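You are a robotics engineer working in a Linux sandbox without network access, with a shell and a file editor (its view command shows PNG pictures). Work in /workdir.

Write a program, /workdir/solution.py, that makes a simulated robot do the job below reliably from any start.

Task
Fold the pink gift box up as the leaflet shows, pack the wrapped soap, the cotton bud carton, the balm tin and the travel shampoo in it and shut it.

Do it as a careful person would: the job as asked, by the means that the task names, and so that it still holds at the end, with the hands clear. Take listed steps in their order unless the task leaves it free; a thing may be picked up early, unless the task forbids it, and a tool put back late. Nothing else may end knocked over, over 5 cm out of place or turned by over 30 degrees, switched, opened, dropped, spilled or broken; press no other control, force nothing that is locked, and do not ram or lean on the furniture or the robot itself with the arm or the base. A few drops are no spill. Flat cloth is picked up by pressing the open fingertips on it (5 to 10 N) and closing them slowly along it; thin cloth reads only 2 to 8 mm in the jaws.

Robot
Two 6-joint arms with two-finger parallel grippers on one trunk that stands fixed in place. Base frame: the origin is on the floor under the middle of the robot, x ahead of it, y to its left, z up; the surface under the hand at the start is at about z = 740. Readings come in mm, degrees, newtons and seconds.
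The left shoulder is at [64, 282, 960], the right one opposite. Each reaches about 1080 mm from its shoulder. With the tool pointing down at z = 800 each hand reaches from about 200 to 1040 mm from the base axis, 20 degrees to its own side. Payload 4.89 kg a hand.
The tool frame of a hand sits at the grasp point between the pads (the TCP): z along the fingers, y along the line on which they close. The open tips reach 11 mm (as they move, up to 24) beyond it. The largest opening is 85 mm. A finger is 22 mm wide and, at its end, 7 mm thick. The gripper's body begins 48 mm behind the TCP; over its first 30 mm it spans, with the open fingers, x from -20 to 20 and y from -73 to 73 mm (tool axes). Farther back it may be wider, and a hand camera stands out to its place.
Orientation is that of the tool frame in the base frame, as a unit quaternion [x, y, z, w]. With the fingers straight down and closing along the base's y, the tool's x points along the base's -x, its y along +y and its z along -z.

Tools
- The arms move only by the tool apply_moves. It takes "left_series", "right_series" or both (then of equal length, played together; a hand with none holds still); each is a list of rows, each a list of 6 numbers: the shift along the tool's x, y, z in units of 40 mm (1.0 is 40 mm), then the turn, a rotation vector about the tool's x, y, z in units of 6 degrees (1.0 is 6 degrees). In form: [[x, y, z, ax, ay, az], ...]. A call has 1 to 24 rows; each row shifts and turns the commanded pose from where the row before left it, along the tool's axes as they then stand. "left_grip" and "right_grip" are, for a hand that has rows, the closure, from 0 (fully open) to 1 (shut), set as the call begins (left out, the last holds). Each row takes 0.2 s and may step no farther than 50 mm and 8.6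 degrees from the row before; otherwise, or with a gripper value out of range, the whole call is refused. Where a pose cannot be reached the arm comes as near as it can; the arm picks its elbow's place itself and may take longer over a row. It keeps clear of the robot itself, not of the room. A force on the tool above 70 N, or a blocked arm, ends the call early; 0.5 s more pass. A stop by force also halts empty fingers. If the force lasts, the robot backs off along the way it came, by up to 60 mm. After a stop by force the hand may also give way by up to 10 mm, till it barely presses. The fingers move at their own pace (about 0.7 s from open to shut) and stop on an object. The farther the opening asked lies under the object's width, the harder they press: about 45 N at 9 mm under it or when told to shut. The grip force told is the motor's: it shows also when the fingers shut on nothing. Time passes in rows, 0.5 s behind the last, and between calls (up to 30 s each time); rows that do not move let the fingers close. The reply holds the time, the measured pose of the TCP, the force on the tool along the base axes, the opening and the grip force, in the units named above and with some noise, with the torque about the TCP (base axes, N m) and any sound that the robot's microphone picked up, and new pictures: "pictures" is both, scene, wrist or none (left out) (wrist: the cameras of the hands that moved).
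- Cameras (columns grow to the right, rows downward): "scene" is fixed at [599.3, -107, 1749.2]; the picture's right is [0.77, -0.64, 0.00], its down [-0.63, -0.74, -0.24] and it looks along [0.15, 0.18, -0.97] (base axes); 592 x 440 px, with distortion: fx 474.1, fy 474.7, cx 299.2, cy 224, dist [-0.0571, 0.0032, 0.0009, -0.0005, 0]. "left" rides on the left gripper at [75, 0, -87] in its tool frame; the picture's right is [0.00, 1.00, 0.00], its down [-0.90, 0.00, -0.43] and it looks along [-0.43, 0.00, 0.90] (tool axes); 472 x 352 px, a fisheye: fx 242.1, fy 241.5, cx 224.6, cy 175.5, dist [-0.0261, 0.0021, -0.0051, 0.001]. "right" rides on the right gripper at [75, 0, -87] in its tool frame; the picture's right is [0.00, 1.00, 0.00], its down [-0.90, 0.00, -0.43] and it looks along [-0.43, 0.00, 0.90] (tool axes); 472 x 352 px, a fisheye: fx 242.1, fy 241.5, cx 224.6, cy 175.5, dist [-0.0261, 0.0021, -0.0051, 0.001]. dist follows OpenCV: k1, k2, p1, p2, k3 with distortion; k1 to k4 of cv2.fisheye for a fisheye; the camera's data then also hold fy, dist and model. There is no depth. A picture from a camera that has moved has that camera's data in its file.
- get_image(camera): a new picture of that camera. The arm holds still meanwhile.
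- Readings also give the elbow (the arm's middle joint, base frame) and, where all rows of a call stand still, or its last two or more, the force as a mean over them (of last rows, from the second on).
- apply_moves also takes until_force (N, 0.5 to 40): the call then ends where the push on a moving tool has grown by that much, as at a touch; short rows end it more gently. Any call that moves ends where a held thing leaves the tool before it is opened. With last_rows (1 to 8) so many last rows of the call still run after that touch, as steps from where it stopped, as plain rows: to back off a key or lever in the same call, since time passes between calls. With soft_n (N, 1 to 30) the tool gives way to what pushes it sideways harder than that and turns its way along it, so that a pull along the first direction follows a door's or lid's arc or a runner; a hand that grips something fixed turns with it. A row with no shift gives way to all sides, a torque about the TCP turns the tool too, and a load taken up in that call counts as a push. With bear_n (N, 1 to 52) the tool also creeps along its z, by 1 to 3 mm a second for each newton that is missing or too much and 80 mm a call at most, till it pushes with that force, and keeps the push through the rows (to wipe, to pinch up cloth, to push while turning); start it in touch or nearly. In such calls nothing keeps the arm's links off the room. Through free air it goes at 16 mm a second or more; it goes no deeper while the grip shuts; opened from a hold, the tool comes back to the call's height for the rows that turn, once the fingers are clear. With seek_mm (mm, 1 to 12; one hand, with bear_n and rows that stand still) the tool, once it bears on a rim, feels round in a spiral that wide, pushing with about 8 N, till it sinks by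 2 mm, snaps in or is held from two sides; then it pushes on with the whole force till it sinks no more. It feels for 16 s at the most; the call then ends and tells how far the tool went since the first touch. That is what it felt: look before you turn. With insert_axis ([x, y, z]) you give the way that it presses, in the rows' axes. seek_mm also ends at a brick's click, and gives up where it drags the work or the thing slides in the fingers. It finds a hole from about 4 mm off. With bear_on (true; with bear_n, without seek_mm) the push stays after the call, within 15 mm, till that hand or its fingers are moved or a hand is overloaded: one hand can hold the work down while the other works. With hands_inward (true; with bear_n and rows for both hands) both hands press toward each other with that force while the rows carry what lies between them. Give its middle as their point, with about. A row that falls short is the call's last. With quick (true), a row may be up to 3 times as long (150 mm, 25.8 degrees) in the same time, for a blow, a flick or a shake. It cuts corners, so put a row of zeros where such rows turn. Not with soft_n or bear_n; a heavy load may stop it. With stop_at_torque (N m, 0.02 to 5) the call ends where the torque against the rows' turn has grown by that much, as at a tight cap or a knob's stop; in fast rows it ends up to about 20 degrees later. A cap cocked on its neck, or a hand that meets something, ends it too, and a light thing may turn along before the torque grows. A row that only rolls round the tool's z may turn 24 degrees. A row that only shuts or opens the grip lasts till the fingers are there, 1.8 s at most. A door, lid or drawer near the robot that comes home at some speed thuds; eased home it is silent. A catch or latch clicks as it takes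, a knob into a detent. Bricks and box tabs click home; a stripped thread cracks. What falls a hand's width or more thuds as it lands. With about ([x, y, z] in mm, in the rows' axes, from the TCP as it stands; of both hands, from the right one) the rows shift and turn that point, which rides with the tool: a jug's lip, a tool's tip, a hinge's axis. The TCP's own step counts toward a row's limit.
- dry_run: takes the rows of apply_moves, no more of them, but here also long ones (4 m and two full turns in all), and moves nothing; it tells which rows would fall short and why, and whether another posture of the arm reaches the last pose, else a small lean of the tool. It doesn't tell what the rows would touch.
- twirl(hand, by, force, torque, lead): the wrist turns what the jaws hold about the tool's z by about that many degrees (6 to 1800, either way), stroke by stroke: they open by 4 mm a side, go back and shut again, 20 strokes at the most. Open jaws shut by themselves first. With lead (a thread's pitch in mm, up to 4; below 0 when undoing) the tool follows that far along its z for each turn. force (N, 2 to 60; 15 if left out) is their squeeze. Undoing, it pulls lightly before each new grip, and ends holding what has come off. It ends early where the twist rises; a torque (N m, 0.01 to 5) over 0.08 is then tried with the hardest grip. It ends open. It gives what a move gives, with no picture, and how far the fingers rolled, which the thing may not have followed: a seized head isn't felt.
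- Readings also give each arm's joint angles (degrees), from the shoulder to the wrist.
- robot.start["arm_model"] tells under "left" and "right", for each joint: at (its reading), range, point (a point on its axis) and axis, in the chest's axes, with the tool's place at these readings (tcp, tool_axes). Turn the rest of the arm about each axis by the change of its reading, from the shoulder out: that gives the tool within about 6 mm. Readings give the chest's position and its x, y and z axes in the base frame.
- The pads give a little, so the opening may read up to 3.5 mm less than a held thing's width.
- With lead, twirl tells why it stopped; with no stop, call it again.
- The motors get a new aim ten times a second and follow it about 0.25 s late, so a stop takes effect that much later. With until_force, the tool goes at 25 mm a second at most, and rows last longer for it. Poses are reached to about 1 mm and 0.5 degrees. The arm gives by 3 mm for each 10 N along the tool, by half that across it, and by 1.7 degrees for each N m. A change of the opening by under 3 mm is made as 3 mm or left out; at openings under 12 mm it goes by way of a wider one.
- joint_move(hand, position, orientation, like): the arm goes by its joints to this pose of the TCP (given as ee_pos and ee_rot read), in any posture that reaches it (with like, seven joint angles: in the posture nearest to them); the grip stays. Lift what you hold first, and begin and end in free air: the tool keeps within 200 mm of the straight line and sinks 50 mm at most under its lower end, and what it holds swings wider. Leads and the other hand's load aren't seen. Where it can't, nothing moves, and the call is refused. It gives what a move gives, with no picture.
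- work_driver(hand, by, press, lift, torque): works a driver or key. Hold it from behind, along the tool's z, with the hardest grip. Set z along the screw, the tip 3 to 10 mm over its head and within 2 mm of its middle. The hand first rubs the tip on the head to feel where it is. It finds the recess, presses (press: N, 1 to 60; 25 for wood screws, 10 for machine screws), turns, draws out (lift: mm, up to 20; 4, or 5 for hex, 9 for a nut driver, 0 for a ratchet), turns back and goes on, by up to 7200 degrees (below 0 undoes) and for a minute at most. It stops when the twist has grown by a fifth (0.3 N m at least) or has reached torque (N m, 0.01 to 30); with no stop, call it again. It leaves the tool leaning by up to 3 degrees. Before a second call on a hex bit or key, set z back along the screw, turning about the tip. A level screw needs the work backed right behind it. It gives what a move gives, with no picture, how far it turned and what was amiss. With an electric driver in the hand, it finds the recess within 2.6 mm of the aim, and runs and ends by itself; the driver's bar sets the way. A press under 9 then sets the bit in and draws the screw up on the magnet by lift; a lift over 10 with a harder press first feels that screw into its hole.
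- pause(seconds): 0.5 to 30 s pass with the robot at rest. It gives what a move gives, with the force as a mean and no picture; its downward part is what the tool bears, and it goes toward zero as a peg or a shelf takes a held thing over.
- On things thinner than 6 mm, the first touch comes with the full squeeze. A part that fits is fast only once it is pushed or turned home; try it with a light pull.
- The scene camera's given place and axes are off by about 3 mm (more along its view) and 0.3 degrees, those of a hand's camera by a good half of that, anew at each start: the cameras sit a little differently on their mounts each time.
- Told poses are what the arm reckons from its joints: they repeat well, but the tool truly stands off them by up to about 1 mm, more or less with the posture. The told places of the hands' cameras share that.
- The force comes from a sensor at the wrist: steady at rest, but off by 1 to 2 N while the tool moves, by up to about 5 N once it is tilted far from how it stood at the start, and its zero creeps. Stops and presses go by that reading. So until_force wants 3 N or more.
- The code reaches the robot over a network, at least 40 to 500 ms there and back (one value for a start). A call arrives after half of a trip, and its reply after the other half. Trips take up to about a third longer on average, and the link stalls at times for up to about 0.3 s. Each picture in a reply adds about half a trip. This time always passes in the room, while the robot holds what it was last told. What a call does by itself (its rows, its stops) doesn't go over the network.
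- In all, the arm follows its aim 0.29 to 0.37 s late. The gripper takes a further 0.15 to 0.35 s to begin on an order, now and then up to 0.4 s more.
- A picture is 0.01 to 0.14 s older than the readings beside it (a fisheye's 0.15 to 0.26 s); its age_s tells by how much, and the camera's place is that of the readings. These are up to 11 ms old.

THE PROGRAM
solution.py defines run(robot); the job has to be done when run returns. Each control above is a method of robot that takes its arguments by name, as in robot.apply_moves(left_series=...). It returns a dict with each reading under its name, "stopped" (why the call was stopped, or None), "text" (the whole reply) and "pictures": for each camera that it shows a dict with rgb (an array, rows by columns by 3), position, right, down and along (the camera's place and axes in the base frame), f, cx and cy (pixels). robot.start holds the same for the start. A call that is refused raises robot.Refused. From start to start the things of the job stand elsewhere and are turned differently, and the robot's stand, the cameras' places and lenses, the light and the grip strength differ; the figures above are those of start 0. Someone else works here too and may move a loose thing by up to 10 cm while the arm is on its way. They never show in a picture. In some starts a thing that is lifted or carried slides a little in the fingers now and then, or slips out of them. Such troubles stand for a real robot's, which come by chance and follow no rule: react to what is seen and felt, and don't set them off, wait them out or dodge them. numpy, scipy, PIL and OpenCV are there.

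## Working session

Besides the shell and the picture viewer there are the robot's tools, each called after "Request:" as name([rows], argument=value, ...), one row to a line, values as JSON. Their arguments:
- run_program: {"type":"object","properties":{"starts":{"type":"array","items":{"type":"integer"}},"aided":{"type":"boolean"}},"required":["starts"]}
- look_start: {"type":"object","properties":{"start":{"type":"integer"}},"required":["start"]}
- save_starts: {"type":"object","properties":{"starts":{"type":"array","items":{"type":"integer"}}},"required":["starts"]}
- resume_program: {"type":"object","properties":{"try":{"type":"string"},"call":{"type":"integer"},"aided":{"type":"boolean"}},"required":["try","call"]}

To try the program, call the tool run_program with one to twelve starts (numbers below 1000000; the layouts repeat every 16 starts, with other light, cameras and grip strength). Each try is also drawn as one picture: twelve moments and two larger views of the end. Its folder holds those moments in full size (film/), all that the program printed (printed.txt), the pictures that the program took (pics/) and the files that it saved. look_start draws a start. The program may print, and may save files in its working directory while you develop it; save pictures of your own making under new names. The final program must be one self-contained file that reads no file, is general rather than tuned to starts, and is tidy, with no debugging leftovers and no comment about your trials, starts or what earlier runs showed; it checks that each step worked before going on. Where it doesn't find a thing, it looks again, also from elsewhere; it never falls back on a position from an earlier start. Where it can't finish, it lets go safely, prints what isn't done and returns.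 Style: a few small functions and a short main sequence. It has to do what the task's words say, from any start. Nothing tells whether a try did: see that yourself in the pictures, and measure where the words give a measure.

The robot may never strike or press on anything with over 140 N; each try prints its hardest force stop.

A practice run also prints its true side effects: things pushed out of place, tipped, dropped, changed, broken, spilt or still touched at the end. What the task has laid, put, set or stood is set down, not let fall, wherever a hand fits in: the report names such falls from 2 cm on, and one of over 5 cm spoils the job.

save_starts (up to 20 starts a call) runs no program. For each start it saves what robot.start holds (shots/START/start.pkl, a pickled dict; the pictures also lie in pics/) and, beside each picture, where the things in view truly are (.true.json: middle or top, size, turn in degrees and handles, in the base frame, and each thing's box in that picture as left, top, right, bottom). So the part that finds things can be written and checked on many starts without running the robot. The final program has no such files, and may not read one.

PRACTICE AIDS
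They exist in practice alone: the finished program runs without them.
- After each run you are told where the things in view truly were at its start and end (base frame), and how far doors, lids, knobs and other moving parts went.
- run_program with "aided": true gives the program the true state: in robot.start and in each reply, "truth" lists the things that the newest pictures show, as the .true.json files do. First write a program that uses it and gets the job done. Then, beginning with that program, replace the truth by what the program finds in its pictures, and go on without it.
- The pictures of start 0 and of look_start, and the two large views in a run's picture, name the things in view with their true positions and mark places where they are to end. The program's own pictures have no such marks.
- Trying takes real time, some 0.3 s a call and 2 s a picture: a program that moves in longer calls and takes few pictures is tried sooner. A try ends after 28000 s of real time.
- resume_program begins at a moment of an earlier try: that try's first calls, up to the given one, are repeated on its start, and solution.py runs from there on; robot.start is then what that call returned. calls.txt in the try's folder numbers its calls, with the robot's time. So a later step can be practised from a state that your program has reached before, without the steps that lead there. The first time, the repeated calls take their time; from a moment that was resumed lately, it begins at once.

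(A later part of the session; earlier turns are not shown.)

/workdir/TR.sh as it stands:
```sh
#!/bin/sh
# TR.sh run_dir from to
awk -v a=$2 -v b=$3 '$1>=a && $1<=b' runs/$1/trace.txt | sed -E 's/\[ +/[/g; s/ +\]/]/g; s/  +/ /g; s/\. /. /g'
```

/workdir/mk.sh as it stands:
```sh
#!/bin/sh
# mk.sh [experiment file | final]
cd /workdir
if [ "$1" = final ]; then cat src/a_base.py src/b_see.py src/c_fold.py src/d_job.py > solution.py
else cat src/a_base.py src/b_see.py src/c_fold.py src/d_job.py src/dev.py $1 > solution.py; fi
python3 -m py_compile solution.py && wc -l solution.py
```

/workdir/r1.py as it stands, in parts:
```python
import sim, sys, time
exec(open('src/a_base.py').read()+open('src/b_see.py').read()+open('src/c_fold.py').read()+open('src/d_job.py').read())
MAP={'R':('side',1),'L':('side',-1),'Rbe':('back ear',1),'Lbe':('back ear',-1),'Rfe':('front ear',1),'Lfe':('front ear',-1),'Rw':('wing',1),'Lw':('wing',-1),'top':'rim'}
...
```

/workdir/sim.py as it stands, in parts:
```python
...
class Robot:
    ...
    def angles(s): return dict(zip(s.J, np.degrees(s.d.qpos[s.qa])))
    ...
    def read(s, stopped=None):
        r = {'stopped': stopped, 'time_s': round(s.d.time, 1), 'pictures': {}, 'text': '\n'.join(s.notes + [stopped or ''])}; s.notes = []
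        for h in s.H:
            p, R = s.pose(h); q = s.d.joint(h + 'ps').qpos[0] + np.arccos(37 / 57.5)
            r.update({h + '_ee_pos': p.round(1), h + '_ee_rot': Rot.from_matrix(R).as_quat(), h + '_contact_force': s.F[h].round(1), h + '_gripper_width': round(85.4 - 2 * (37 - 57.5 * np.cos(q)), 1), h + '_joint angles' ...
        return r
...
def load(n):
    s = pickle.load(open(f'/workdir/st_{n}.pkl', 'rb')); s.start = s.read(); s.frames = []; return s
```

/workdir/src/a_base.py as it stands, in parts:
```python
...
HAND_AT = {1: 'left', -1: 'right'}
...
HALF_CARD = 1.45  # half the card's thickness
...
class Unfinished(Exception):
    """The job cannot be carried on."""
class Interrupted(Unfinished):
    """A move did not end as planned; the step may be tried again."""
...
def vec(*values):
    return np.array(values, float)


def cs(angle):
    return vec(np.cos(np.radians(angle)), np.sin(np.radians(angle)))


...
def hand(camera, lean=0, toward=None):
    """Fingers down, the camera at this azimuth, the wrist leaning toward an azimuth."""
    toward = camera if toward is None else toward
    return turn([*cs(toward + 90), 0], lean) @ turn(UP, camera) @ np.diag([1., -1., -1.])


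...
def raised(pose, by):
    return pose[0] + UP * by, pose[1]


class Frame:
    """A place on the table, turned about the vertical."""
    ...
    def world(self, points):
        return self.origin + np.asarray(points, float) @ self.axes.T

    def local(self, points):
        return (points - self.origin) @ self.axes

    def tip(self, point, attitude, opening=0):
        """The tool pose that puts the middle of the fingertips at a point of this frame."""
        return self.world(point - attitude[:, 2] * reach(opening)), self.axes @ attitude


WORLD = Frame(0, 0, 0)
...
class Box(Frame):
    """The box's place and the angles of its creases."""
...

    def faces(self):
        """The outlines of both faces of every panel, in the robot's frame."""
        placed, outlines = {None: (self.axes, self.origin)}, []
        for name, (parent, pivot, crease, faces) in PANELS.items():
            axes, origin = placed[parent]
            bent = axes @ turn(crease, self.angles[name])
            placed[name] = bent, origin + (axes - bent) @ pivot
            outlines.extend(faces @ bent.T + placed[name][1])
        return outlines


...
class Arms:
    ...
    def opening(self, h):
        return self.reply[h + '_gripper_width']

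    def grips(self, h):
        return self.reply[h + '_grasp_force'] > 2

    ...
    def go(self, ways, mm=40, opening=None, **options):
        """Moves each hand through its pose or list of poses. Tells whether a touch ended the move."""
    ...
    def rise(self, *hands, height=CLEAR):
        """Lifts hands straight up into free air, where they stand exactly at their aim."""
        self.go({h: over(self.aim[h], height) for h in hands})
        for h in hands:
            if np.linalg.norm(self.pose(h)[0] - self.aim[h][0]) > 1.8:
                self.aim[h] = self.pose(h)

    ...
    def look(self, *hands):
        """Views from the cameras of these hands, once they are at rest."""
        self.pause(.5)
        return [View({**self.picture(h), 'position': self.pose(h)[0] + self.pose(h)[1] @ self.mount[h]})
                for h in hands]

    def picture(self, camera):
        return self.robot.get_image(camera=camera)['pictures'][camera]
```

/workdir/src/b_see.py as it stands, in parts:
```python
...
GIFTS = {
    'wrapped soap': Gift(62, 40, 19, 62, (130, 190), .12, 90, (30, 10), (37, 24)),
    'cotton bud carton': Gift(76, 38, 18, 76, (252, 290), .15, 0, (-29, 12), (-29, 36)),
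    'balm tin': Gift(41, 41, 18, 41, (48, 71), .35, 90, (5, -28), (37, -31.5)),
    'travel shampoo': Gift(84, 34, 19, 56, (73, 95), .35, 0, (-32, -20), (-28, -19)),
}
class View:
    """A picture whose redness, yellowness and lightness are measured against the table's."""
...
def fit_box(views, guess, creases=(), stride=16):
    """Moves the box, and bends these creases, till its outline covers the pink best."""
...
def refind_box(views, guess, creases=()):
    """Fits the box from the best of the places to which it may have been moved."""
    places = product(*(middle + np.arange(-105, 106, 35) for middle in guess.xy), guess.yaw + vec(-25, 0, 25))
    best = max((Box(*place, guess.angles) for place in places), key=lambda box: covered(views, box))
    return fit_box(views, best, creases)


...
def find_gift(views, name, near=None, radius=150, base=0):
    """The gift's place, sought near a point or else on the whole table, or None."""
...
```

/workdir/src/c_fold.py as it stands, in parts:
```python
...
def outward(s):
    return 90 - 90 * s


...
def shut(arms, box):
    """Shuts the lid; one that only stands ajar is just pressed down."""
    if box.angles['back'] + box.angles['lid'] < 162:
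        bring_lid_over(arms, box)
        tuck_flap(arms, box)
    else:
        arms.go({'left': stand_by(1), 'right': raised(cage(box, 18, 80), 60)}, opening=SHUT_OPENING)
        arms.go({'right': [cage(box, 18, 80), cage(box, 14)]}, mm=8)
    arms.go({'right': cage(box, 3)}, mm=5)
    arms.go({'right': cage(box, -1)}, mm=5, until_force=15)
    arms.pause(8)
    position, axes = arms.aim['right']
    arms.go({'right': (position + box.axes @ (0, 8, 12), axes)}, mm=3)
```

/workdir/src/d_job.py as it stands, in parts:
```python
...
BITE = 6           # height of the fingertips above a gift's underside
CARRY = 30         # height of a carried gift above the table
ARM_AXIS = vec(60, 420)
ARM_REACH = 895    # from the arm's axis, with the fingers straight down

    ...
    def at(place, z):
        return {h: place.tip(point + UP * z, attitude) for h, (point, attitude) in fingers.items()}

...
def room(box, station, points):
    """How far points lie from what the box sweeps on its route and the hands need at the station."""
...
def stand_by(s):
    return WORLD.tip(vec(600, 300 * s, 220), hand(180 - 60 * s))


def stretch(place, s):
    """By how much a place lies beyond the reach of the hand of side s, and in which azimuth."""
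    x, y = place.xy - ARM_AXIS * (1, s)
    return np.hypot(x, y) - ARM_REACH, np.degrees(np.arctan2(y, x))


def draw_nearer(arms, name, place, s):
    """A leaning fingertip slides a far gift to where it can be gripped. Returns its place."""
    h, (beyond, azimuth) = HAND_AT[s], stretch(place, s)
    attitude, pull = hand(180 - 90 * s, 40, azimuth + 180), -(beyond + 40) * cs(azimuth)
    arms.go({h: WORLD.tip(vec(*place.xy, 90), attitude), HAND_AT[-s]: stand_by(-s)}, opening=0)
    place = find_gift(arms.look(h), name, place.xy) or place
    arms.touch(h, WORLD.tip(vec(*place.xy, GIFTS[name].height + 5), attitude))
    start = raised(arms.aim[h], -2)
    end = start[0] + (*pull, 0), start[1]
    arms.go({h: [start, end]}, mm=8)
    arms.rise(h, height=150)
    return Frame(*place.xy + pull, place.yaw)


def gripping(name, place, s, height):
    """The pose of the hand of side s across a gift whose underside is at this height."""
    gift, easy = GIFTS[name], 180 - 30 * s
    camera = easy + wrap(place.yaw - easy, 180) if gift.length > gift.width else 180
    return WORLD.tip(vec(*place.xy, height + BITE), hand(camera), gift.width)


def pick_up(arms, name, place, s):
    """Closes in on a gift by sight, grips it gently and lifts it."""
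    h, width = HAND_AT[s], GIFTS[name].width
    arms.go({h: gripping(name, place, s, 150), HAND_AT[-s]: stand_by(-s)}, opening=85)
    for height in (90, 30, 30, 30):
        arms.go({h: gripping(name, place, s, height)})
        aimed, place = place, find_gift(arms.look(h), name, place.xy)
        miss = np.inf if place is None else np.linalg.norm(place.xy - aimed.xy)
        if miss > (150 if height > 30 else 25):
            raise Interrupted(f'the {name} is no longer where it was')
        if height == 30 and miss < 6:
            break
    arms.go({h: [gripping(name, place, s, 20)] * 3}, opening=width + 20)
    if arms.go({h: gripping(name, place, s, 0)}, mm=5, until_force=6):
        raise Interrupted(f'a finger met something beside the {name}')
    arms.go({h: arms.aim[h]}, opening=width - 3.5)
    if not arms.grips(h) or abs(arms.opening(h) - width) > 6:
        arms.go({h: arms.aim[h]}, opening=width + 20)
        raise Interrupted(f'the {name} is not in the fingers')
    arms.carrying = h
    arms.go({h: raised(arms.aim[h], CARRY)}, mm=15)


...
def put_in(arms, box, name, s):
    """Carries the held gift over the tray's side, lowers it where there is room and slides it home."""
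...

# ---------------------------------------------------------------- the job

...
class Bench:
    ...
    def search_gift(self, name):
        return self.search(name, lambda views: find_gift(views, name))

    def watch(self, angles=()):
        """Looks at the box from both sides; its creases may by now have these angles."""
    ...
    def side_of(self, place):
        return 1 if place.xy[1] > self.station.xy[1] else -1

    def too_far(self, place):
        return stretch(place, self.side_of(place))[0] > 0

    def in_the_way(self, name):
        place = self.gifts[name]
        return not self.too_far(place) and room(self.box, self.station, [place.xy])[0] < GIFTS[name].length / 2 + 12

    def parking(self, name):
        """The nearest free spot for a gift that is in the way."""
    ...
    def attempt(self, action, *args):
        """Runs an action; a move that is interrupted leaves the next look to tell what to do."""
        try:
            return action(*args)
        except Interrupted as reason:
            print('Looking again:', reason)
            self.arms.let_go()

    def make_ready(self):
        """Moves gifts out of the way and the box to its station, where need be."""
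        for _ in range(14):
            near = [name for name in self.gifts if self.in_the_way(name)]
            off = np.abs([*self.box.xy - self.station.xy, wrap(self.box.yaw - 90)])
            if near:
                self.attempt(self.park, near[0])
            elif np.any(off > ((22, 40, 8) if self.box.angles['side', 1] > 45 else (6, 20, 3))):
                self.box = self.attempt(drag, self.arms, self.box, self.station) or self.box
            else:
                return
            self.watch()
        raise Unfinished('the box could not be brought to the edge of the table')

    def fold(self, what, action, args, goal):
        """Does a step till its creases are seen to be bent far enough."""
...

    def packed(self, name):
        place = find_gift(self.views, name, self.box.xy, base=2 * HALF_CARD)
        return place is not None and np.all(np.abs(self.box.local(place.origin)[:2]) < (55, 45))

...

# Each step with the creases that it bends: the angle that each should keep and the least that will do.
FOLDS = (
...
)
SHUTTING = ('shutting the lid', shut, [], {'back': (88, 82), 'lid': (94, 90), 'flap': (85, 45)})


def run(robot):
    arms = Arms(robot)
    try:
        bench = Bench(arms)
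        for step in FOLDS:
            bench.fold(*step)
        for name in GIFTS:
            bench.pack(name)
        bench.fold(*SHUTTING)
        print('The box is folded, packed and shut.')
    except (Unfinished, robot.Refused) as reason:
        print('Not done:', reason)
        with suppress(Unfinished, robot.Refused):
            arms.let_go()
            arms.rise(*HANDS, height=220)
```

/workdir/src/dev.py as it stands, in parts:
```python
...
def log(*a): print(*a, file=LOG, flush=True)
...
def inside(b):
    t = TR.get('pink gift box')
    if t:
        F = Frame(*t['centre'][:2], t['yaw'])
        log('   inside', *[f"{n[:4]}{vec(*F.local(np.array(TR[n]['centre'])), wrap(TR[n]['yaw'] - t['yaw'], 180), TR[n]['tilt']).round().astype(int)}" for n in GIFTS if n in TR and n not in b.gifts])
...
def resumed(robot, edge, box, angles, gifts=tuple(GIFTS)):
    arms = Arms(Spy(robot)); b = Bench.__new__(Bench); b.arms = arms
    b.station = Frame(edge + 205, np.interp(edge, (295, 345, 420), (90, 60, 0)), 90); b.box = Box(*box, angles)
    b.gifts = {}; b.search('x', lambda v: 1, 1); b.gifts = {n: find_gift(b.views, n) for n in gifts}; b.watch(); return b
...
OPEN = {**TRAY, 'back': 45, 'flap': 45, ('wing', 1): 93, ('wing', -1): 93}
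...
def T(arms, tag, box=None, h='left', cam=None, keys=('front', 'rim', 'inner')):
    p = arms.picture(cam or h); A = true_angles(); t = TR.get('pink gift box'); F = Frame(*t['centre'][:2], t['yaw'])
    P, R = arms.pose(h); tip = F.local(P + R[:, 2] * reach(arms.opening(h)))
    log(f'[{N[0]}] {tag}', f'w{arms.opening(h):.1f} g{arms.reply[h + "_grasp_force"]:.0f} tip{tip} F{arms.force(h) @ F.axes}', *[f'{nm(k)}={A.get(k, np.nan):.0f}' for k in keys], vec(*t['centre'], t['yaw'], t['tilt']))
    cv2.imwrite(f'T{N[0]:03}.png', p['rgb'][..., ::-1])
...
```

```bash
cd /workdir && cat > tv5.py <<'E'
import pickle,glob,sys,numpy as np
exec(open('src/a_base.py').read()+open('src/b_see.py').read())
np.set_printoptions(precision=0,suppress=True,linewidth=200)
ims=[]
for f in sorted(glob.glob('runs/03[57]*/w*.pkl')):
    d=pickle.load(open(f,'rb'))
    if 'lid' not in d['keys']: continue
    V=[View(p) for p in d['pics'][:2]]; x,y,yaw,A=d['box']; T=d['truth']
    true=T['pink gift box lid']['now']
    c=[]
    for lid in (80,84,87,90,93,96,102):
        c.append(-fit_box(V,Box(x,y,yaw,{**A,'back':88,'lid':lid,'flap':86}),stride=4)[0])
    c=np.array(c); print(f[5:22],true,round(A['lid']),c-c[4])
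    if 'start29' in f or 'start27' in f: ims+= [np.hstack([p['rgb'][...,::-1] for p in d['pics'][:2]])]
cv2.imwrite('/tmp/a.png',np.vstack(ims))
E
python3 tv5.py
```

```text
035_start16/w430. 94.2 102 [-4044. -2694. -1630.  -695.     0.     1.     8.]
035_start17/w440. 92.0 106 [-4003. -2579. -1508.  -564.     0.    49.    51.]
035_start22/w495. 92.6 101 [-4218. -2666. -1629.  -655.     0.    72.    79.]
035_start24/w511. 92.5 99 [-3914. -2490. -1495.  -526.     0.    -3.     8.]
035_start26/w474. 93.5 97 [-4077. -2672. -1664.  -743.     0.    23.    34.]
037_start18/w456. 93.0 101 [-4263. -2767. -1704.  -682.     0.   -16.    -2.]
037_start19/w472. 93.2 104 [-4082. -2641. -1610.  -613.     0.     9.    25.]
037_start20/w473. 93.7 97 [-3720. -2362. -1370.  -443.     0.    51.    55.]
037_start21/w405. 93.9 94 [-4054. -2591. -1554.  -574.     0.    -6.    28.]
037_start27/w460. 93.0 99 [-3851. -2426. -1428.  -442.     0.    27.    23.]
037_start28/w455. 94.3 101 [-3934. -2475. -1528.  -536.     0.    12.    13.]
037_start29/w487. 86.4 103 [-263. 1153. 1570.  806.    0. -123. -106.]
037_start30/w495. 86.4 84 [-115. 1286. 1553.  755.    0.   29.   35.]
037_start30/w508. 86.7 84 [-349. 1075. 1481.  749.    0.   44.   47.]
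037_start30/w520. 94.7 95 [-4190. -2698. -1708.  -679.     0.    64.    16.]
037_start31/w447. 93.1 101 [-3939. -2568. -1541.  -584.     0.    19.    35.]
037_start41/w472. 92.5 99 [-4120. -2643. -1599.  -671.     0.    15.    36.]
```

View /tmp/a.png

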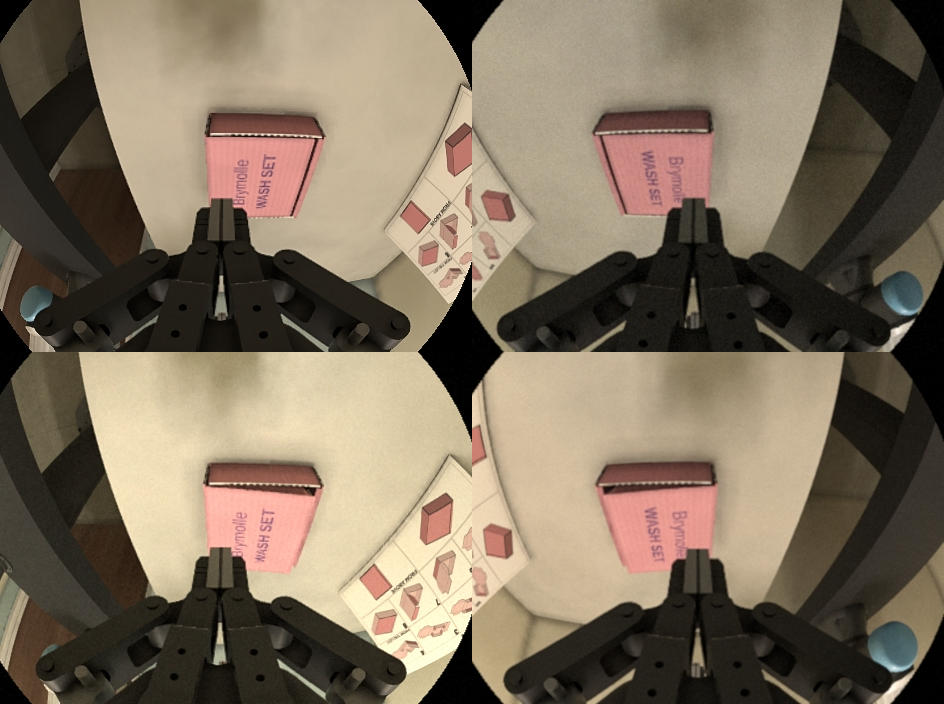

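```bash
cd /workdir && python3 - <<'E'
p='src/b_see.py'; s=open(p).read()
s=s.replace("0, (-29, 12), (-29, 36)),","0, (-27, 12), (-27, 36)),").replace("(-32, -20), (-28, -19)),","(-32, -20), (-21, -19)),")
open(p,'w').write(s)
p='src/d_job.py'; s=open(p).read()
a=s.index('def draw_nearer('); b=s.index('def gripping(')
s=s[:a]+'''def slide(arms, name, place, s, attitude, goal):
    """A fingertip presses lightly on a gift and slides it to a goal."""
    h = HAND_AT[s]
    arms.go({h: WORLD.tip(vec(*place.xy, 100), attitude), HAND_AT[-s]: stand_by(-s)}, opening=0)
    place = find_gift(arms.look(h), name, place.xy) or place
    arms.go({h: WORLD.tip(vec(*place.xy, 65), attitude)})
    if not arms.go({h: WORLD.tip(vec(*place.xy, 12), attitude)}, mm=2, until_force=4):
        raise Interrupted(f'the {name} is no longer where it was')
    start = raised(arms.aim[h], -2)
    arms.go({h: [start, (start[0] + (*goal - place.xy, 0), start[1])]}, mm=8)
    arms.rise(h, height=150)


'''+s[b:]
s=s.replace('''        h = HAND_AT[s]
        pick_up(arms, name, place, s)
        position, axes''','''        h = HAND_AT[s]
        if self.box.angles['side', 1] > 45:
            return slide(arms, name, place, s, hand(90 * s), spot)
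        pick_up(arms, name, place, s)
        position, axes''')
a=s.index('    def packed(self'); b=s.index('# Each step with')
s=s[:a]+'''    def in_tray(self, name):
        place = find_gift(self.views, name, self.box.xy, base=2 * HALF_CARD)
        return place if place and np.all(np.abs(self.box.local(place.origin)[:2]) < (80, 69)) else None

    def fetch(self, name):
        place = self.gifts[name]
        s = self.side_of(place)
        beyond, azimuth = stretch(place, s)
        if beyond > 0:
            nearer = place.xy - (beyond + 40) * cs(azimuth)
            slide(self.arms, name, place, s, hand(180 - 90 * s, 40, azimuth + 180), nearer)
            place = Frame(*nearer, place.yaw)
        pick_up(self.arms, name, place, s)
        put_in(self.arms, self.box, name, s)

    def put_right(self, name):
        """Slides a gift to its home if it has come to lie elsewhere in the tray."""
        for _ in range(3):
            place, home = self.in_tray(name), self.box.world((*GIFTS[name].home, 0))[:2]
            if not place or np.linalg.norm(place.xy - home) < 14:
                return
            s = self.side_of(place)
            self.attempt(slide, self.arms, name, place, s, self.box.axes @ hand(outward(s)), home)
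            self.watch()

    def pack(self, name):
        for _ in range(5):
            self.make_ready()
            self.attempt(self.fetch, name)
            del self.gifts[name]
            self.watch()
            self.put_right(name)
            if self.in_tray(name):
                return
            self.gifts[name] = find_gift(self.views, name) or self.search_gift(name)
        raise Unfinished(f'packing the {name} did not work')


'''+s[b:]
s=s.replace('''    def too_far(self, place):
        return stretch(place, self.side_of(place))[0] > 0

    def in_the_way(self, name):
        place = self.gifts[name]
        return not self.too_far(place) and room(self.box, self.station, [place.xy])[0] < GIFTS[name].length / 2 + 12
''','''    def in_the_way(self, name):
        place = self.gifts[name]
        within_reach = stretch(place, self.side_of(place))[0] <= 0
        return within_reach and room(self.box, self.station, [place.xy])[0] < GIFTS[name].length / 2 + 12
''')
s=s.replace("'lid': (94, 90)","'lid': (86, 90)").replace("the angle that each should keep and the least that will do.","the angle from which each is fitted and the least that will do.")
open(p,'w').write(s)
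E
cat > tv6.py <<'E'
import pickle,glob,sys,numpy as np
exec(open('src/a_base.py').read()+open('src/b_see.py').read())
for f in sorted(glob.glob('runs/03[457]*/w*.pkl')):
    d=pickle.load(open(f,'rb'))
    if 'lid' not in d['keys']: continue
    V=[View(p) for p in d['pics'][:2]]; x,y,yaw,A=d['box']; T=d['truth']
    b=refind_box(V,Box(x-6,y+1,yaw+1,{**A,'back':88,'lid':86,'flap':85}),['back','lid','flap'])[1]
    print(f[5:21],T['pink gift box lid']['now'],[round(b.angles[k]) for k in ('back','lid','flap')],end=' | ')
E
python3 tv6.py; ./S.sh 037_start21 | head -3
```

```text
034_start2/w427. 93.8 [89, 97, 85] | 034_start2/w439. 94.1 [89, 98, 88] | 034_start2/w451. 94.3 [89, 97, 86] | 034_start3/w456. 93.4 [90, 96, 85] | 034_start3/w468. 93.7 [89, 97, 85] | 034_start3/w480. 94.0 [90, 95, 87] | 034_start5/w405. 92.7 [90, 94, 85] | 034_start5/w417. 93.9 [90, 97, 85] | 034_start5/w429. 94.2 [89, 95, 85] | 034_start7/w426. 92.4 [92, 94, 84] | 034_start7/w438. 92.8 [93, 90, 85] | 034_start7/w450. 94.3 [93, 95, 93] | 035_start16/w430 94.2 [90, 95, 86] | 035_start17/w440 92.0 [90, 96, 85] | 035_start22/w495 92.6 [93, 94, 86] | 035_start24/w511 92.5 [90, 95, 90] | 035_start26/w474 93.5 [89, 95, 85] | 037_start18/w456 93.0 [88, 100, 85] | 037_start19/w472 93.2 [90, 96, 85] | 037_start20/w473 93.7 [90, 95, 85] | 037_start21/w405 93.9 [91, 91, 85] | 037_start27/w460 93.0 [90, 95, 85] | 037_start28/w455 94.3 [94, 92, 89] | 037_start29/w487 86.4 [89, 86, 90] | 037_start30/w495 86.4 [90, 84, 89] | 037_start30/w508 86.7 [90, 85, 90] | 037_start30/w520 94.7 [99, 88, 85] | 037_start31/w447 93.1 [88, 99, 85] | 037_start41/w472 92.5 [89, 97, 89] | == 037_start21  [652.5 0.] err [3.6, 2.0, 0.7] real 1395s
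drag@14 drag@27 side1@40 side-1@62 ears-1@84 ears1@104 front@124 roll_front@147 back@173 flap@190 wing-1@213 wing1@235 back@257 fetchsoap@275 fetchcart@301 fetchtin@329 fetchsham@355 shut@381
s+90 s-90 front49 front89 flap47 w-94 w+94 lid94 flap86
```

```bash
cd /workdir && python3 - <<'E'
p='src/d_job.py'; s=open(p).read()
s=s.replace("the angle from which each is fitted and the least that will do.","the angle that each should keep and the least that will do.")
a=s.index("SHUTTING = ("); b=s.index("def run(")
s=s[:a]+"\n\n"+s[b:]
s=s.replace("bench.fold(*SHUTTING)","bench.close()")
s=s.replace('''        raise Unfinished(f'packing the {name} did not work')
''','''        raise Unfinished(f'packing the {name} did not work')

    def close(self):
        """Shuts the box till its lid is seen to lie level, with the flap inside."""
        for _ in range(4):
            self.make_ready()
            self.attempt(shut, self.arms, self.box)
            self.watch({'back': 88, 'lid': 86, 'flap': 85})
            if self.box.ajar() < 1 and self.box.angles['flap'] > 45:
                return
        raise Unfinished('shutting the lid did not work')
''')
open(p,'w').write(s)
p='src/c_fold.py'; s=open(p).read()
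s=s.replace("if box.angles['back'] + box.angles['lid'] < 162:","if box.ajar() > 18:")
open(p,'w').write(s)
p='src/a_base.py'; s=open(p).read()
s=s.replace('''    def faces(self):''','''    def ajar(self):
        return 180 - self.angles['back'] - self.angles['lid']

    def faces(self):''')
open(p,'w').write(s)
E
cat > x8.py <<'E'
SLIPS = {'wrapped soap': (50, -22, 62), 'cotton bud carton': (72, -40, 62), 'balm tin': (-106, -50, 50), 'travel shampoo': (-36, -30, 40)}
_put_in = put_in
def put_in(arms, box, name, s):
    if name not in SLIPS: return _put_in(arms, box, name, s)
    x, y, z = SLIPS.pop(name); h, gift = HAND_AT[s], GIFTS[name]; attitude = hand(gift.lengthwise or outward(s))
    gate = box.tip(vec(200 * s, -60, CARRY + BITE), attitude, gift.width); at = lambda z: box.tip(vec(x, y, z + 9), attitude, gift.width)
    arms.go({h: [gate, raised(gate, 35), at(62), at(z)]}, mm=25); arms.go({h: [at(z)] * 3}, opening=gift.width + 8); arms.picture(h); arms.picture('scene')
    log('dropped', name, TR[name]); raise Interrupted('test slip')
def experiment(robot):
    b = resumed(robot, 447.5, (656, 0, 90), OPEN)
    for name in GIFTS: b.pack(name)
    b.close()
E
./mk.sh x8.py; sed -n 272,275p runs/037_start21/calls.txt | cut -c1-100
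```

```text
1203 solution.py
272 562.2 s pause
273 562.2 s get_image
274 562.4 s get_image
275 563.0 s get_image
```

Request:
resume_program(try="037_start21", call=272, aided=true)

```text
start 21: the program ran to its end; ended at 1133 s after 465 calls; force stops 11, the hardest at 89 N; side effects: gift soap was dropped, not set down; wrapped soap was let fall 5 cm into its place; picture: runs/038_start21/film.png
truly, at the start (base frame, mm): pink gift box middle [764.0, -41.0, 741.0], turned 100.0 degrees; wrapped soap middle [680.0, 264.0, 749.0], turned -132.0 degrees; pink gift box inside top [762.0, -42.0, 743.0], turned 100.0 degrees; cotton bud carton middle [941.0, 397.0, 749.0], turned 157.0 degrees; balm tin middle [642.0, -247.0, 749.0], turned -125.0 degrees; travel shampoo middle [844.0, -247.0, 749.0], turned 144.0 degrees; pink gift box left lid wing middle [601.0, -164.0, 741.0], turned to 0.0 degrees (shut 90.0, open 0.0); pink gift box left back ear middle [692.0, -159.0, 741.0], turned to 0.0 degrees (shut 90.0, open 0.0); pink gift box lid middle [588.0, -71.0, 741.0], turned to 0.0 degrees (shut 90.0, open 0.0); pink gift box lid flap middle [507.0, -85.0, 741.0], turned to 0.0 degrees (shut 90.0, open 0.0); pink gift box back wall middle [673.0, -57.0, 741.0], turned to -0.0 degrees (shut 90.0, open 0.0); pink gift box left side middle [781.0, -144.0, 741.0], turned to 0.0 degrees (shut 90.0, open 0.0); pink gift box right back ear middle [656.0, 46.0, 741.0], turned to 0.0 degrees (shut 90.0, open 0.0); pink gift box right side middle [746.0, 61.0, 741.0], turned to 0.0 degrees (shut 90.0, open 0.0); pink gift box right lid wing middle [569.0, 21.0, 741.0], turned to 0.0 degrees (shut 90.0, open 0.0); pink gift box right front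 ear middle [839.0, 77.0, 741.0], turned to -0.0 degrees (shut 90.0, open 0.0)
truly, at the end (base frame, mm): pink gift box middle [660.0, -1.0, 741.0], turned 94.0 degrees; wrapped soap middle [685.0, 58.0, 752.0], turned -176.0 degrees; pink gift box inside top [658.0, -1.0, 743.0], turned 94.0 degrees; cotton bud carton middle [696.0, 4.0, 762.0], turned 93.0 degrees; balm tin middle [733.0, -196.0, 749.0], turned -98.0 degrees; travel shampoo middle [844.0, -247.0, 749.0], turned 144.0 degrees; pink gift box left lid wing middle [521.0, -86.0, 826.0], turned to 93.4 degrees (shut 90.0, open 0.0); pink gift box right lid wing middle [510.0, 65.0, 826.0], turned to 94.3 degrees (shut 90.0, open 0.0); pink gift box right side middle [654.0, 80.0, 764.0], turned to 91.7 degrees (shut 90.0, open 0.0); pink gift box left back ear middle [600.0, -61.0, 764.0], turned to 93.5 degrees (shut 90.0, open 0.0); pink gift box left side middle [666.0, -82.0, 764.0], turned to 90.0 degrees (shut 90.0, open 0.0); pink gift box right back ear middle [592.0, 50.0, 763.0], turned to 94.2 degrees (shut 90.0, open 0.0); pink gift box lid flap middle [456.0, -15.0, 869.0], turned to 46.6 degrees (shut 90.0, open 0.0); pink gift box lid middle [507.0, -11.0, 811.0], turned to -1.0 degrees (shut 90.0, open 0.0); pink gift box back wall middle [574.0, -7.0, 756.0], turned to 40.1 degrees (shut 90.0, open 0.0); pink gift box wall top middle [726.0, 4.0, 786.0], turned to 91.7 degrees (shut 90.0, open 0.0)
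truly, parts that move: pink gift box left lid wing turns from 90 (shut) to 0 (open) degrees: 0 at the start, 0 to 157.6 on the way, 93.4 at the end; pink gift box left back ear turns from 90 (shut) to 0 (open) degrees: 0 at the start, -53 to 159.5 on the way, 93.5 at the end; pink gift box lid turns from 90 (shut) to 0 (open) degrees: 0 at the start, -2.3 to 10.3 on the way, -1 at the end; pink gift box lid flap turns from 90 (shut) to 0 (open) degrees: 0 at the start, -0.1 to 96.2 on the way, 46.6 at the end; pink gift box back wall turns from 90 (shut) to 0 (open) degrees: -0 at the start, -0 to 90.7 on the way, 40.1 at the end; pink gift box left side turns from 90 (shut) to 0 (open) degrees: 0 at the start, 0 to 152.9 on the way, 90 at the end; pink gift box right back ear turns from 90 (shut) to 0 (open) degrees: 0 at the start, -52.9 to 160.6 on the way, 94.2 at the end; pink gift box right side turns from 90 (shut) to 0 (open) degrees: 0 at the start, 0 to 152.8 on the way, 91.7 at the end
Looking again: test slip
Looking again: stopped in row 3 (left hand): the force on the tool passed its limit at 70 N (the readings are from after the stop); the commanded pose is now the measured one
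Looking again: stopped in row 3 (left hand): the force on the tool passed its limit at 70 N (the readings are from after the stop); the commanded pose is now the measured one
Looking again: stopped in row 4 (left hand): the force on the tool passed its limit at 89 N (the readings are from after the stop); the commanded pose is now the measured one
Looking again: stopped in row 3 (left hand): the force on the tool passed its limit at 76 N (the readings are from after the stop); the commanded pose is now the measured one
Looking again: stopped in row 3 (left hand): the force on the tool passed its limit at 70 N (the readings are from after the stop); the commanded pose is now the measured one
Looking again: stopped in row 3 (left hand): the force on the tool passed its limit at 70 N (the readings are from after the stop); the commanded pose is now the measured one
Looking again: stopped in row 3 (left hand): the force on the tool passed its limit at 70 N (the readings are from after the stop); the commanded pose is now the measured one
Looking again: stopped in row 3 (left hand): the force on the tool passed its limit at 70 N (the readings are from after the stop); the commanded pose is now the measured one
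Looking again: stopped in row 3 (left hand): the force on the tool passed its limit at 75 N (the readings are from after the stop); the commanded pose is now the measured one
Looking again: stopped in row 4 (left hand): the force on the tool passed its limit at 72 N (the readings are from after the stop); the commanded pose is now the measured one
Looking again: test slip
Looking again: stopped in row 3 (left hand): the force on the tool passed its limit at 70 N (the readings are from after the stop); the commanded pose is now the measured one
Looking again: test slip
Looking again: the balm tin met something on its way in
Looking again: the balm tin met something on its way in
Looking again: the balm tin met something on its way in
Looking again: the balm tin met something on its way in
```

```bash
cd /workdir; grep -v "click\|force stops so far" runs/038_start21/log.txt | sed -E 's/\[ +/[/g; s/ +\]/]/g; s/  +/ /g' | cut -c1-190 | head -48; ./TR.sh 038_start21 30 42
```

```text
[15] t=577 watch off[11.3 1.7 0.5] err[-0.2 0.7 -0.5] w+=93/94 w-=93/94 be+=90/95 be-=90/94 fe+=90/90 fe-=90/90 s+=90/90 s-=90/90 back=45/45 flap=45/47 rim=90/95
[15] > fetch wrapped soap
 [19] see wrappe base0 [-0.9 0.1 -0.9] (749.0, 0)
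 [22] see wrappe base0 [-1.2 -0.1 -3.] (749.0, 0)
dropped wrapped soap {'name': 'wrapped soap', 'centre': [686.0, 53.0, 752.0], 'size': [62.0, 40.0, 19.0], 'yaw': -175.0, 'tilt': 0, 'foot_top_z': [743.0, 762.0]}
[30] INTERRUPTED test slip ['fetch:1007', 'put_in:1199']
[36] t=605 watch off[10.7 1.8 0.5] err[-0.8 0.8 -0.5] front=90/89 inner=90/84
 [36] see wrappe base3 [1.8 4.1 1.3] (752.0, 0)
[36] > slide wrapped soap 1
 [39] see wrappe base0 [-1.3 -3. -2.1] (752.0, 0)
[49] t=623 watch off[-33. -10.3 1.7] err[-0.5 0.7 -0.3]
 [49] see wrappe base3 [0.5 5.5 -0.7] (752.0, 0)
[49] > slide wrapped soap 1
 [52] see wrappe base0 [-0.9 -1.7 -1.3] (752.0, 0)
[62] t=643 watch off[-76.2 -22. 2.5] err[0.3 1. -0.5]
 [62] see wrappe base3 [1.7 5.8 0.1] (752.0, 0)
[62] > slide wrapped soap 1
 [65] see wrappe base0 [-0.1 -1.8 0.1] (752.0, 0)
[75] t=661 watch off[-119.3 -36.7 4.2] err[-0.8 1.3 0.2]
 [75] see wrappe base3 [0.9 5.3 -0.9] (752.0, 0)
 inside wrap[52 -23 12 -85 0]
[75] > drag
 [81] force 58 ['make_ready', '_attempt', 'drag', 'go']
 [82] note: stopped in row 3 (left hand): the force on the tool passed its limit at 70 N (the readings are from after the stop); the commanded pose is now the measured one
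[82] INTERRUPTED stopped in row 3 (left hand): the force on the tool passed its limit at 70 N (the readings are from after the stop); the commanded pose is now the measured one ['drag:777', 
[88] t=673 watch off[-111.9 -35.6 4.5] err[-1.4 0.4 -0.5]
[88] > drag
 [93] note: stopped in row 3 (left hand): the force on the tool passed its limit at 70 N (the readings are from after the stop); the commanded pose is now the measured one
[93] INTERRUPTED stopped in row 3 (left hand): the force on the tool passed its limit at 70 N (the readings are from after the stop); the commanded pose is now the measured one ['drag:774', 
[99] t=682 watch off[-112.4 -33.8 4.5] err[-0.9 1.2 -0.5]
[99] > drag
 [105] force 58 ['make_ready', '_attempt', 'drag', 'go']
 [106] note: stopped in row 4 (left hand): the force on the tool passed its limit at 89 N (the readings are from after the stop); the commanded pose is now the measured one
[106] INTERRUPTED stopped in row 4 (left hand): the force on the tool passed its limit at 89 N (the readings are from after the stop); the commanded pose is now the measured one ['drag:777',
[112] t=696 watch off[-93.3 -29.5 4.5] err[-2.8 0.5 -0.5] back=45/42
[112] > drag
 [118] force 58 ['make_ready', '_attempt', 'drag', 'go']
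 [119] note: stopped in row 3 (left hand): the force on the tool passed its limit at 76 N (the readings are from after the stop); the commanded pose is now the measured one
[119] INTERRUPTED stopped in row 3 (left hand): the force on the tool passed its limit at 76 N (the readings are from after the stop); the commanded pose is now the measured one ['drag:777',
[125] t=708 watch off[-84.3 -28.6 5.] err[-2.8 0.4 -0.]
[125] > drag
 [132] note: stopped in row 3 (left hand): the force on the tool passed its limit at 70 N (the readings are from after the stop); the commanded pose is now the measured one
[132] INTERRUPTED stopped in row 3 (left hand): the force on the tool passed its limit at 70 N (the readings are from after the stop); the commanded pose is now the measured one ['drag:777',
[138] t=723 watch off[-78.6 -29.1 5.2] err[-3.1 -0.1 0.2]
[138] > drag
 [143] note: stopped in row 3 (left hand): the force on the tool passed its limit at 70 N (the readings are from after the stop); the commanded pose is now the measured one
[143] INTERRUPTED stopped in row 3 (left hand): the force on the tool passed its limit at 70 N (the readings are from after the stop); the commanded pose is now the measured one ['drag:774',
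[149] t=732 watch off[-78.7 -26.7 4.8] err[-3.2 0.3 -0.2]
31 600.5 watch:923>rise:228 L[51.4 -23.7 192.6] F[0.7 -0. 0.2] w48.4 g0 R[-300.1 69.2 203.1] F[-0.1 -0.1 -0.5] w85.2 g0 
32 604.0 pack:1024>watch:925 L[132.2 46.5 189.5] F[0.5 -0.4 -0.1] w0.0 g31 R[-128.3 53. 189.6] F[-0.5 0.3 -1.5] w0.0 g31 
33 605.0 look:258>pause:181 L[131.9 46.6 189.5] F[0.7 -0.3 0.] w0.0 g31 R[-128.7 53. 189.6] F[-0.7 0.3 -1.5] w0.0 g32 
37 608.0 put_right:1016>slide:803 L[56.4 -26. 99.4] F[1.1 0.2 0.3] w0.0 g31 R[-300.3 69.1 219.9] F[0.5 0.3 -0.3] w0.0 g32 
38 609.0 look:258>pause:181 L[56.5 -25.9 99.3] F[1.2 0.3 0.3] w0.0 g31 R[-299.8 69. 219.8] F[0.3 0.4 -0.4] w0.0 g32 
40 610.1 put_right:1016>slide:805 L[49.1 -22.2 64.] F[0.5 -0.4 0.6] w0.0 g31 R[-299.9 69. 219.9] F[0.3 0.3 -0.3] w0.0 g32 
41 615.5 put_right:1016>slide:806 L[49. -22.8 22.] F[0.7 0.1 0.9] w0.0 g31 R[-300. 69. 219.9] F[0.6 0.2 -0.8] w0.0 g32 STOP
42 617.6 put_right:1016>slide:809 L[38.5 22.7 21.8] F[1.5 -2.3 4.7] w0.0 g29 R[-299.9 69.1 219.9] F[0.5 0.2 -0.6] w0.0 g31 
```

```bash
cd /workdir && python3 - <<'E'
p='src/d_job.py'; s=open(p).read()
a=s.index('def pick_up('); b=s.index('# ---------------------------------------------------------------- the job')
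s=s[:a]+'''def grasp(arms, name, place, s, floor=0):
    """Lowers the fingers on both sides of a gift, grips it gently and lifts it."""
    h, width = HAND_AT[s], GIFTS[name].width
    if arms.go({h: gripping(name, place, s, floor)}, mm=5, until_force=6):
        raise Interrupted(f'a finger met something beside the {name}')
    arms.go({h: arms.aim[h]}, opening=width - 3.5)
    if not arms.grips(h) or abs(arms.opening(h) - width) > 6:
        arms.go({h: arms.aim[h]}, opening=width + 14)
        raise Interrupted(f'the {name} is not in the fingers')
    arms.carrying = h
    arms.go({h: raised(arms.aim[h], CARRY)}, mm=15)


def pick_up(arms, name, place, s):
    """Closes in on a gift by sight and takes it from the table."""
    h = HAND_AT[s]
    arms.go({h: gripping(name, place, s, 150), HAND_AT[-s]: stand_by(-s)}, opening=85)
    for height in (90, 30, 30, 30):
        arms.go({h: gripping(name, place, s, height)})
        aimed, place = place, find_gift(arms.look(h), name, place.xy)
        miss = np.inf if place is None else np.linalg.norm(place.xy - aimed.xy)
        if miss > (150 if height > 30 else 25):
            raise Interrupted(f'the {name} is no longer where it was')
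        if height == 30 and miss < 6:
            break
    arms.go({h: [gripping(name, place, s, 20)] * 3}, opening=GIFTS[name].width + 20)
    grasp(arms, name, place, s)


def set_down(arms, name, h, pose):
    """Lowers the gift till it rests, at about this pose, and lets go of it."""
    arms.go({h: raised(pose, -5)}, mm=3, until_force=3.5)
    arms.carrying = None
    arms.go({h: [arms.aim[h]] * 2}, opening=GIFTS[name].width + 5)
    arms.go({h: raised(arms.aim[h], 22)}, mm=11)


def packing(name, s):
    return hand(GIFTS[name].lengthwise or outward(s))


def push_back(arms, box, name, s):
    """The back of a shut finger pushes a gift that lies across the tray to its home."""
    h, gift = HAND_AT[s], GIFTS[name]
    start, end, clear = (box.tip(vec(gift.home[0], y - gift.width / 2 - 13.5, 9), packing(name, s))
                         for y in (gift.drop[1] - 6, gift.home[1], gift.home[1] - 5))
    arms.go({h: [raised(start, 24)] * 3}, opening=0)
    if not arms.go({h: start}, mm=5, until_force=6):
        arms.go({h: [end, clear]}, mm=6)


def gate(box, name, s, height):
    """The pose in which a gift is held beside the tray."""
    return box.tip(vec(200 * s, -60, height + BITE), packing(name, s), GIFTS[name].width)


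def stow(arms, box, name, s, offset=0):
    """Lowers the held gift where the fingers have room, slides it home and sets it down."""
    h, gift = HAND_AT[s], GIFTS[name]
    pushed = gift.home[1] - gift.drop[1] > 20

    def above(xy, z):
        return box.tip(vec(*xy, FLOOR + BITE + z) - offset, packing(name, s), gift.width)

    arms.go({h: above(gift.drop, OVER_WALL - FLOOR)}, mm=25)
    touched = arms.go({h: above(gift.drop, 7)}, mm=5, until_force=4)
    height = arms.aim[h][0][2] - above(gift.drop, 0)[0][2] + 4 * touched
    if height > 28:
        way_out = [above(gift.drop, OVER_WALL - FLOOR), gate(box, name, s, OVER_WALL), gate(box, name, s, 10)]
        arms.go({h: way_out}, mm=25)
        set_down(arms, name, h, gate(box, name, s, 0))
        raise Interrupted(f'the {name} met something on its way in')
    rest = gift.drop if pushed else gift.home
    arms.go({h: [above(gift.drop, height), above(rest, height)]}, mm=8)
    set_down(arms, name, h, above(rest, 0))
    if pushed:
        push_back(arms, box, name, s)


def put_in(arms, box, name, s):
    """Sees how the gift sits in the fingers, lifts it over the tray's side and stows it."""
    h, (position, axes) = HAND_AT[s], gate(box, name, s, CARRY)
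    arms.go({h: (position, axes)}, mm=30)
    seen = find_gift(arms.look(h), name, position[:2], 70, CARRY)
    arms.go({h: gate(box, name, s, OVER_WALL)}, mm=25)
    stow(arms, box, name, s, (seen.origin - position) @ axes[:, 0] * packing(name, s)[:, 0] if seen else 0)


def put_right(arms, box, name, place, s):
    """Takes up a gift that lies out of its place in the tray and stows it anew."""
    h = HAND_AT[s]
    arms.go({h: gripping(name, place, s, 150), HAND_AT[-s]: stand_by(-s)}, opening=GIFTS[name].width + 14)
    arms.go({h: gripping(name, place, s, OVER_WALL)})
    grasp(arms, name, place, s, FLOOR)
    stow(arms, box, name, s)


'''+s[b:]
s=s.replace('''ARM_AXIS = vec(60, 420)
''','''OVER_WALL = 65     # and as it crosses the tray's side
FLOOR = 2 * HALF_CARD
ARM_AXIS = vec(60, 420)
''')
a=s.index('    def put_right(self'); b=s.index('    def close(self')
s=s[:a]+'''    def pack(self, name):
        for _ in range(5):
            self.make_ready()
            self.attempt(self.fetch, name)
            del self.gifts[name]
            self.watch()
            place = self.in_tray(name)
            if place and np.linalg.norm(self.box.local(place.origin)[:2] - GIFTS[name].home) > 12:
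                self.attempt(put_right, self.arms, self.box, name, place, self.side_of(place))
                self.watch()
            if self.in_tray(name):
                return
            self.gifts[name] = find_gift(self.views, name) or self.search_gift(name)
        raise Unfinished(f'packing the {name} did not work')

'''+s[b:]
s=s.replace("base=2 * HALF_CARD)","base=FLOOR)")
s=s.replace('''        """Moves gifts out of the way and the box to its station, where need be."""''','''        """Moves gifts out of the way and the box, as long as it is empty, to its station."""''')
s=s.replace('''            if near:
                self.attempt(self.park, near[0])
            elif np.any(off > ((22, 40, 8) if self.box.angles['side', 1] > 45 else (6, 20, 3))):''','''            allowed = (22, 40, 8) if self.box.angles['side', 1] > 45 else (6, 20, 3)
            if near:
                self.attempt(self.park, near[0])
            elif len(self.gifts) == len(GIFTS) and np.any(off > allowed):''')
open(p,'w').write(s)
E
cat > x8.py <<'E'
SLIPS = {'wrapped soap': (30, 2, 15), 'cotton bud carton': (-27, 10, 15), 'balm tin': (5, -28, 15), 'travel shampoo': (0, -30, 26)}
_put_in = put_in
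def put_in(arms, box, name, s):
    if name not in SLIPS: return _put_in(arms, box, name, s)
    x, y, z = SLIPS.pop(name); h, gift = HAND_AT[s], GIFTS[name]; attitude = hand(gift.lengthwise or outward(s))
    at = lambda z: box.tip(vec(x, y, z + 9), attitude, gift.width)
    arms.go({h: [gate(box, name, s, 30), gate(box, name, s, 65), at(62), at(z)]}, mm=25); arms.go({h: [at(z)] * 3}, opening=gift.width + 8); arms.picture(h); arms.picture('scene')
    log('dropped', name, TR[name]); raise Interrupted('test slip')
def experiment(robot):
    b = resumed(robot, 447.5, (656, 0, 90), OPEN)
    for name in GIFTS: b.pack(name)
    b.close()
E
./mk.sh x8.py
```

```text
1230 solution.py
```

Request:
resume_program(try="037_start21", call=272, aided=true)

```text
start 21: the program ran to its end; ended at 841 s after 187 calls; force stops 0; side effects: none; picture: runs/039_start21/film.png
truly, at the start (base frame, mm): pink gift box middle [764.0, -41.0, 741.0], turned 100.0 degrees; wrapped soap middle [680.0, 264.0, 749.0], turned -132.0 degrees; pink gift box inside top [762.0, -42.0, 743.0], turned 100.0 degrees; cotton bud carton middle [941.0, 397.0, 749.0], turned 157.0 degrees; balm tin middle [642.0, -247.0, 749.0], turned -125.0 degrees; travel shampoo middle [844.0, -247.0, 749.0], turned 144.0 degrees; pink gift box left lid wing middle [601.0, -164.0, 741.0], turned to 0.0 degrees (shut 90.0, open 0.0); pink gift box left back ear middle [692.0, -159.0, 741.0], turned to 0.0 degrees (shut 90.0, open 0.0); pink gift box lid middle [588.0, -71.0, 741.0], turned to 0.0 degrees (shut 90.0, open 0.0); pink gift box lid flap middle [507.0, -85.0, 741.0], turned to 0.0 degrees (shut 90.0, open 0.0); pink gift box back wall middle [673.0, -57.0, 741.0],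 turned to -0.0 degrees (shut 90.0, open 0.0); pink gift box left side middle [781.0, -144.0, 741.0], turned to 0.0 degrees (shut 90.0, open 0.0); pink gift box right back ear middle [656.0, 46.0, 741.0], turned to 0.0 degrees (shut 90.0, open 0.0); pink gift box right side middle [746.0, 61.0, 741.0], turned to 0.0 degrees (shut 90.0, open 0.0); pink gift box right lid wing middle [569.0, 21.0, 741.0], turned to 0.0 degrees (shut 90.0, open 0.0); pink gift box right front ear middle [839.0, 77.0, 741.0], turned to -0.0 degrees (shut 90.0, open 0.0)
truly, at the end (base frame, mm): pink gift box inside top [664.0, 1.0, 743.0], turned 90.0 degrees; pink gift box right lid wing middle [661.0, 76.0, 768.0], turned to 94.3 degrees (shut 90.0, open 0.0); pink gift box left lid wing middle [661.0, -75.0, 768.0], turned to 93.5 degrees (shut 90.0, open 0.0); pink gift box right side middle [666.0, 82.0, 764.0], turned to 90.0 degrees (shut 90.0, open 0.0); pink gift box left side middle [666.0, -81.0, 764.0], turned to 90.0 degrees (shut 90.0, open 0.0); pink gift box lid middle [659.0, 1.0, 785.0], turned to 93.9 degrees (shut 90.0, open 0.0); pink gift box back wall middle [596.0, 1.0, 764.0], turned to 87.3 degrees (shut 90.0, open 0.0); pink gift box wall top middle [732.0, 1.0, 786.0], turned to 94.8 degrees (shut 90.0, open 0.0); pink gift box inner wall middle [728.0, 1.0, 764.0], turned to 84.2 degrees (shut 90.0, open 0.0); pink gift box front wall middle [735.0, 1.0, 764.0], turned to 89.4 degrees (shut 90.0, open 0.0)
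truly, parts that move: pink gift box left lid wing turns from 90 (shut) to 0 (open) degrees: 0 at the start, 0 to 93.7 on the way, 93.5 at the end; pink gift box left back ear turns from 90 (shut) to 0 (open) degrees: 0 at the start, 0 to 94 on the way, 89.4 at the end; pink gift box lid turns from 90 (shut) to 0 (open) degrees: 0 at the start, 0 to 93.9 on the way, 93.9 at the end; pink gift box lid flap turns from 90 (shut) to 0 (open) degrees: 0 at the start, 0 to 95.5 on the way, 85.7 at the end; pink gift box back wall turns from 90 (shut) to 0 (open) degrees: -0 at the start, -0 to 90.7 on the way, 87.3 at the end; pink gift box left side turns from 90 (shut) to 0 (open) degrees: 0 at the start, 0 to 90 on the way, 90 at the end; pink gift box right back ear turns from 90 (shut) to 0 (open) degrees: 0 at the start, 0 to 94.6 on the way, 89.4 at the end; pink gift box right side turns from 90 (shut) to 0 (open) degrees: 0 at the start, 0 to 90 on the way, 90 at the end
Looking again: test slip
Looking again: test slip
Looking again: test slip
Looking again: test slip
Looking again: a finger met something beside the travel shampoo
```

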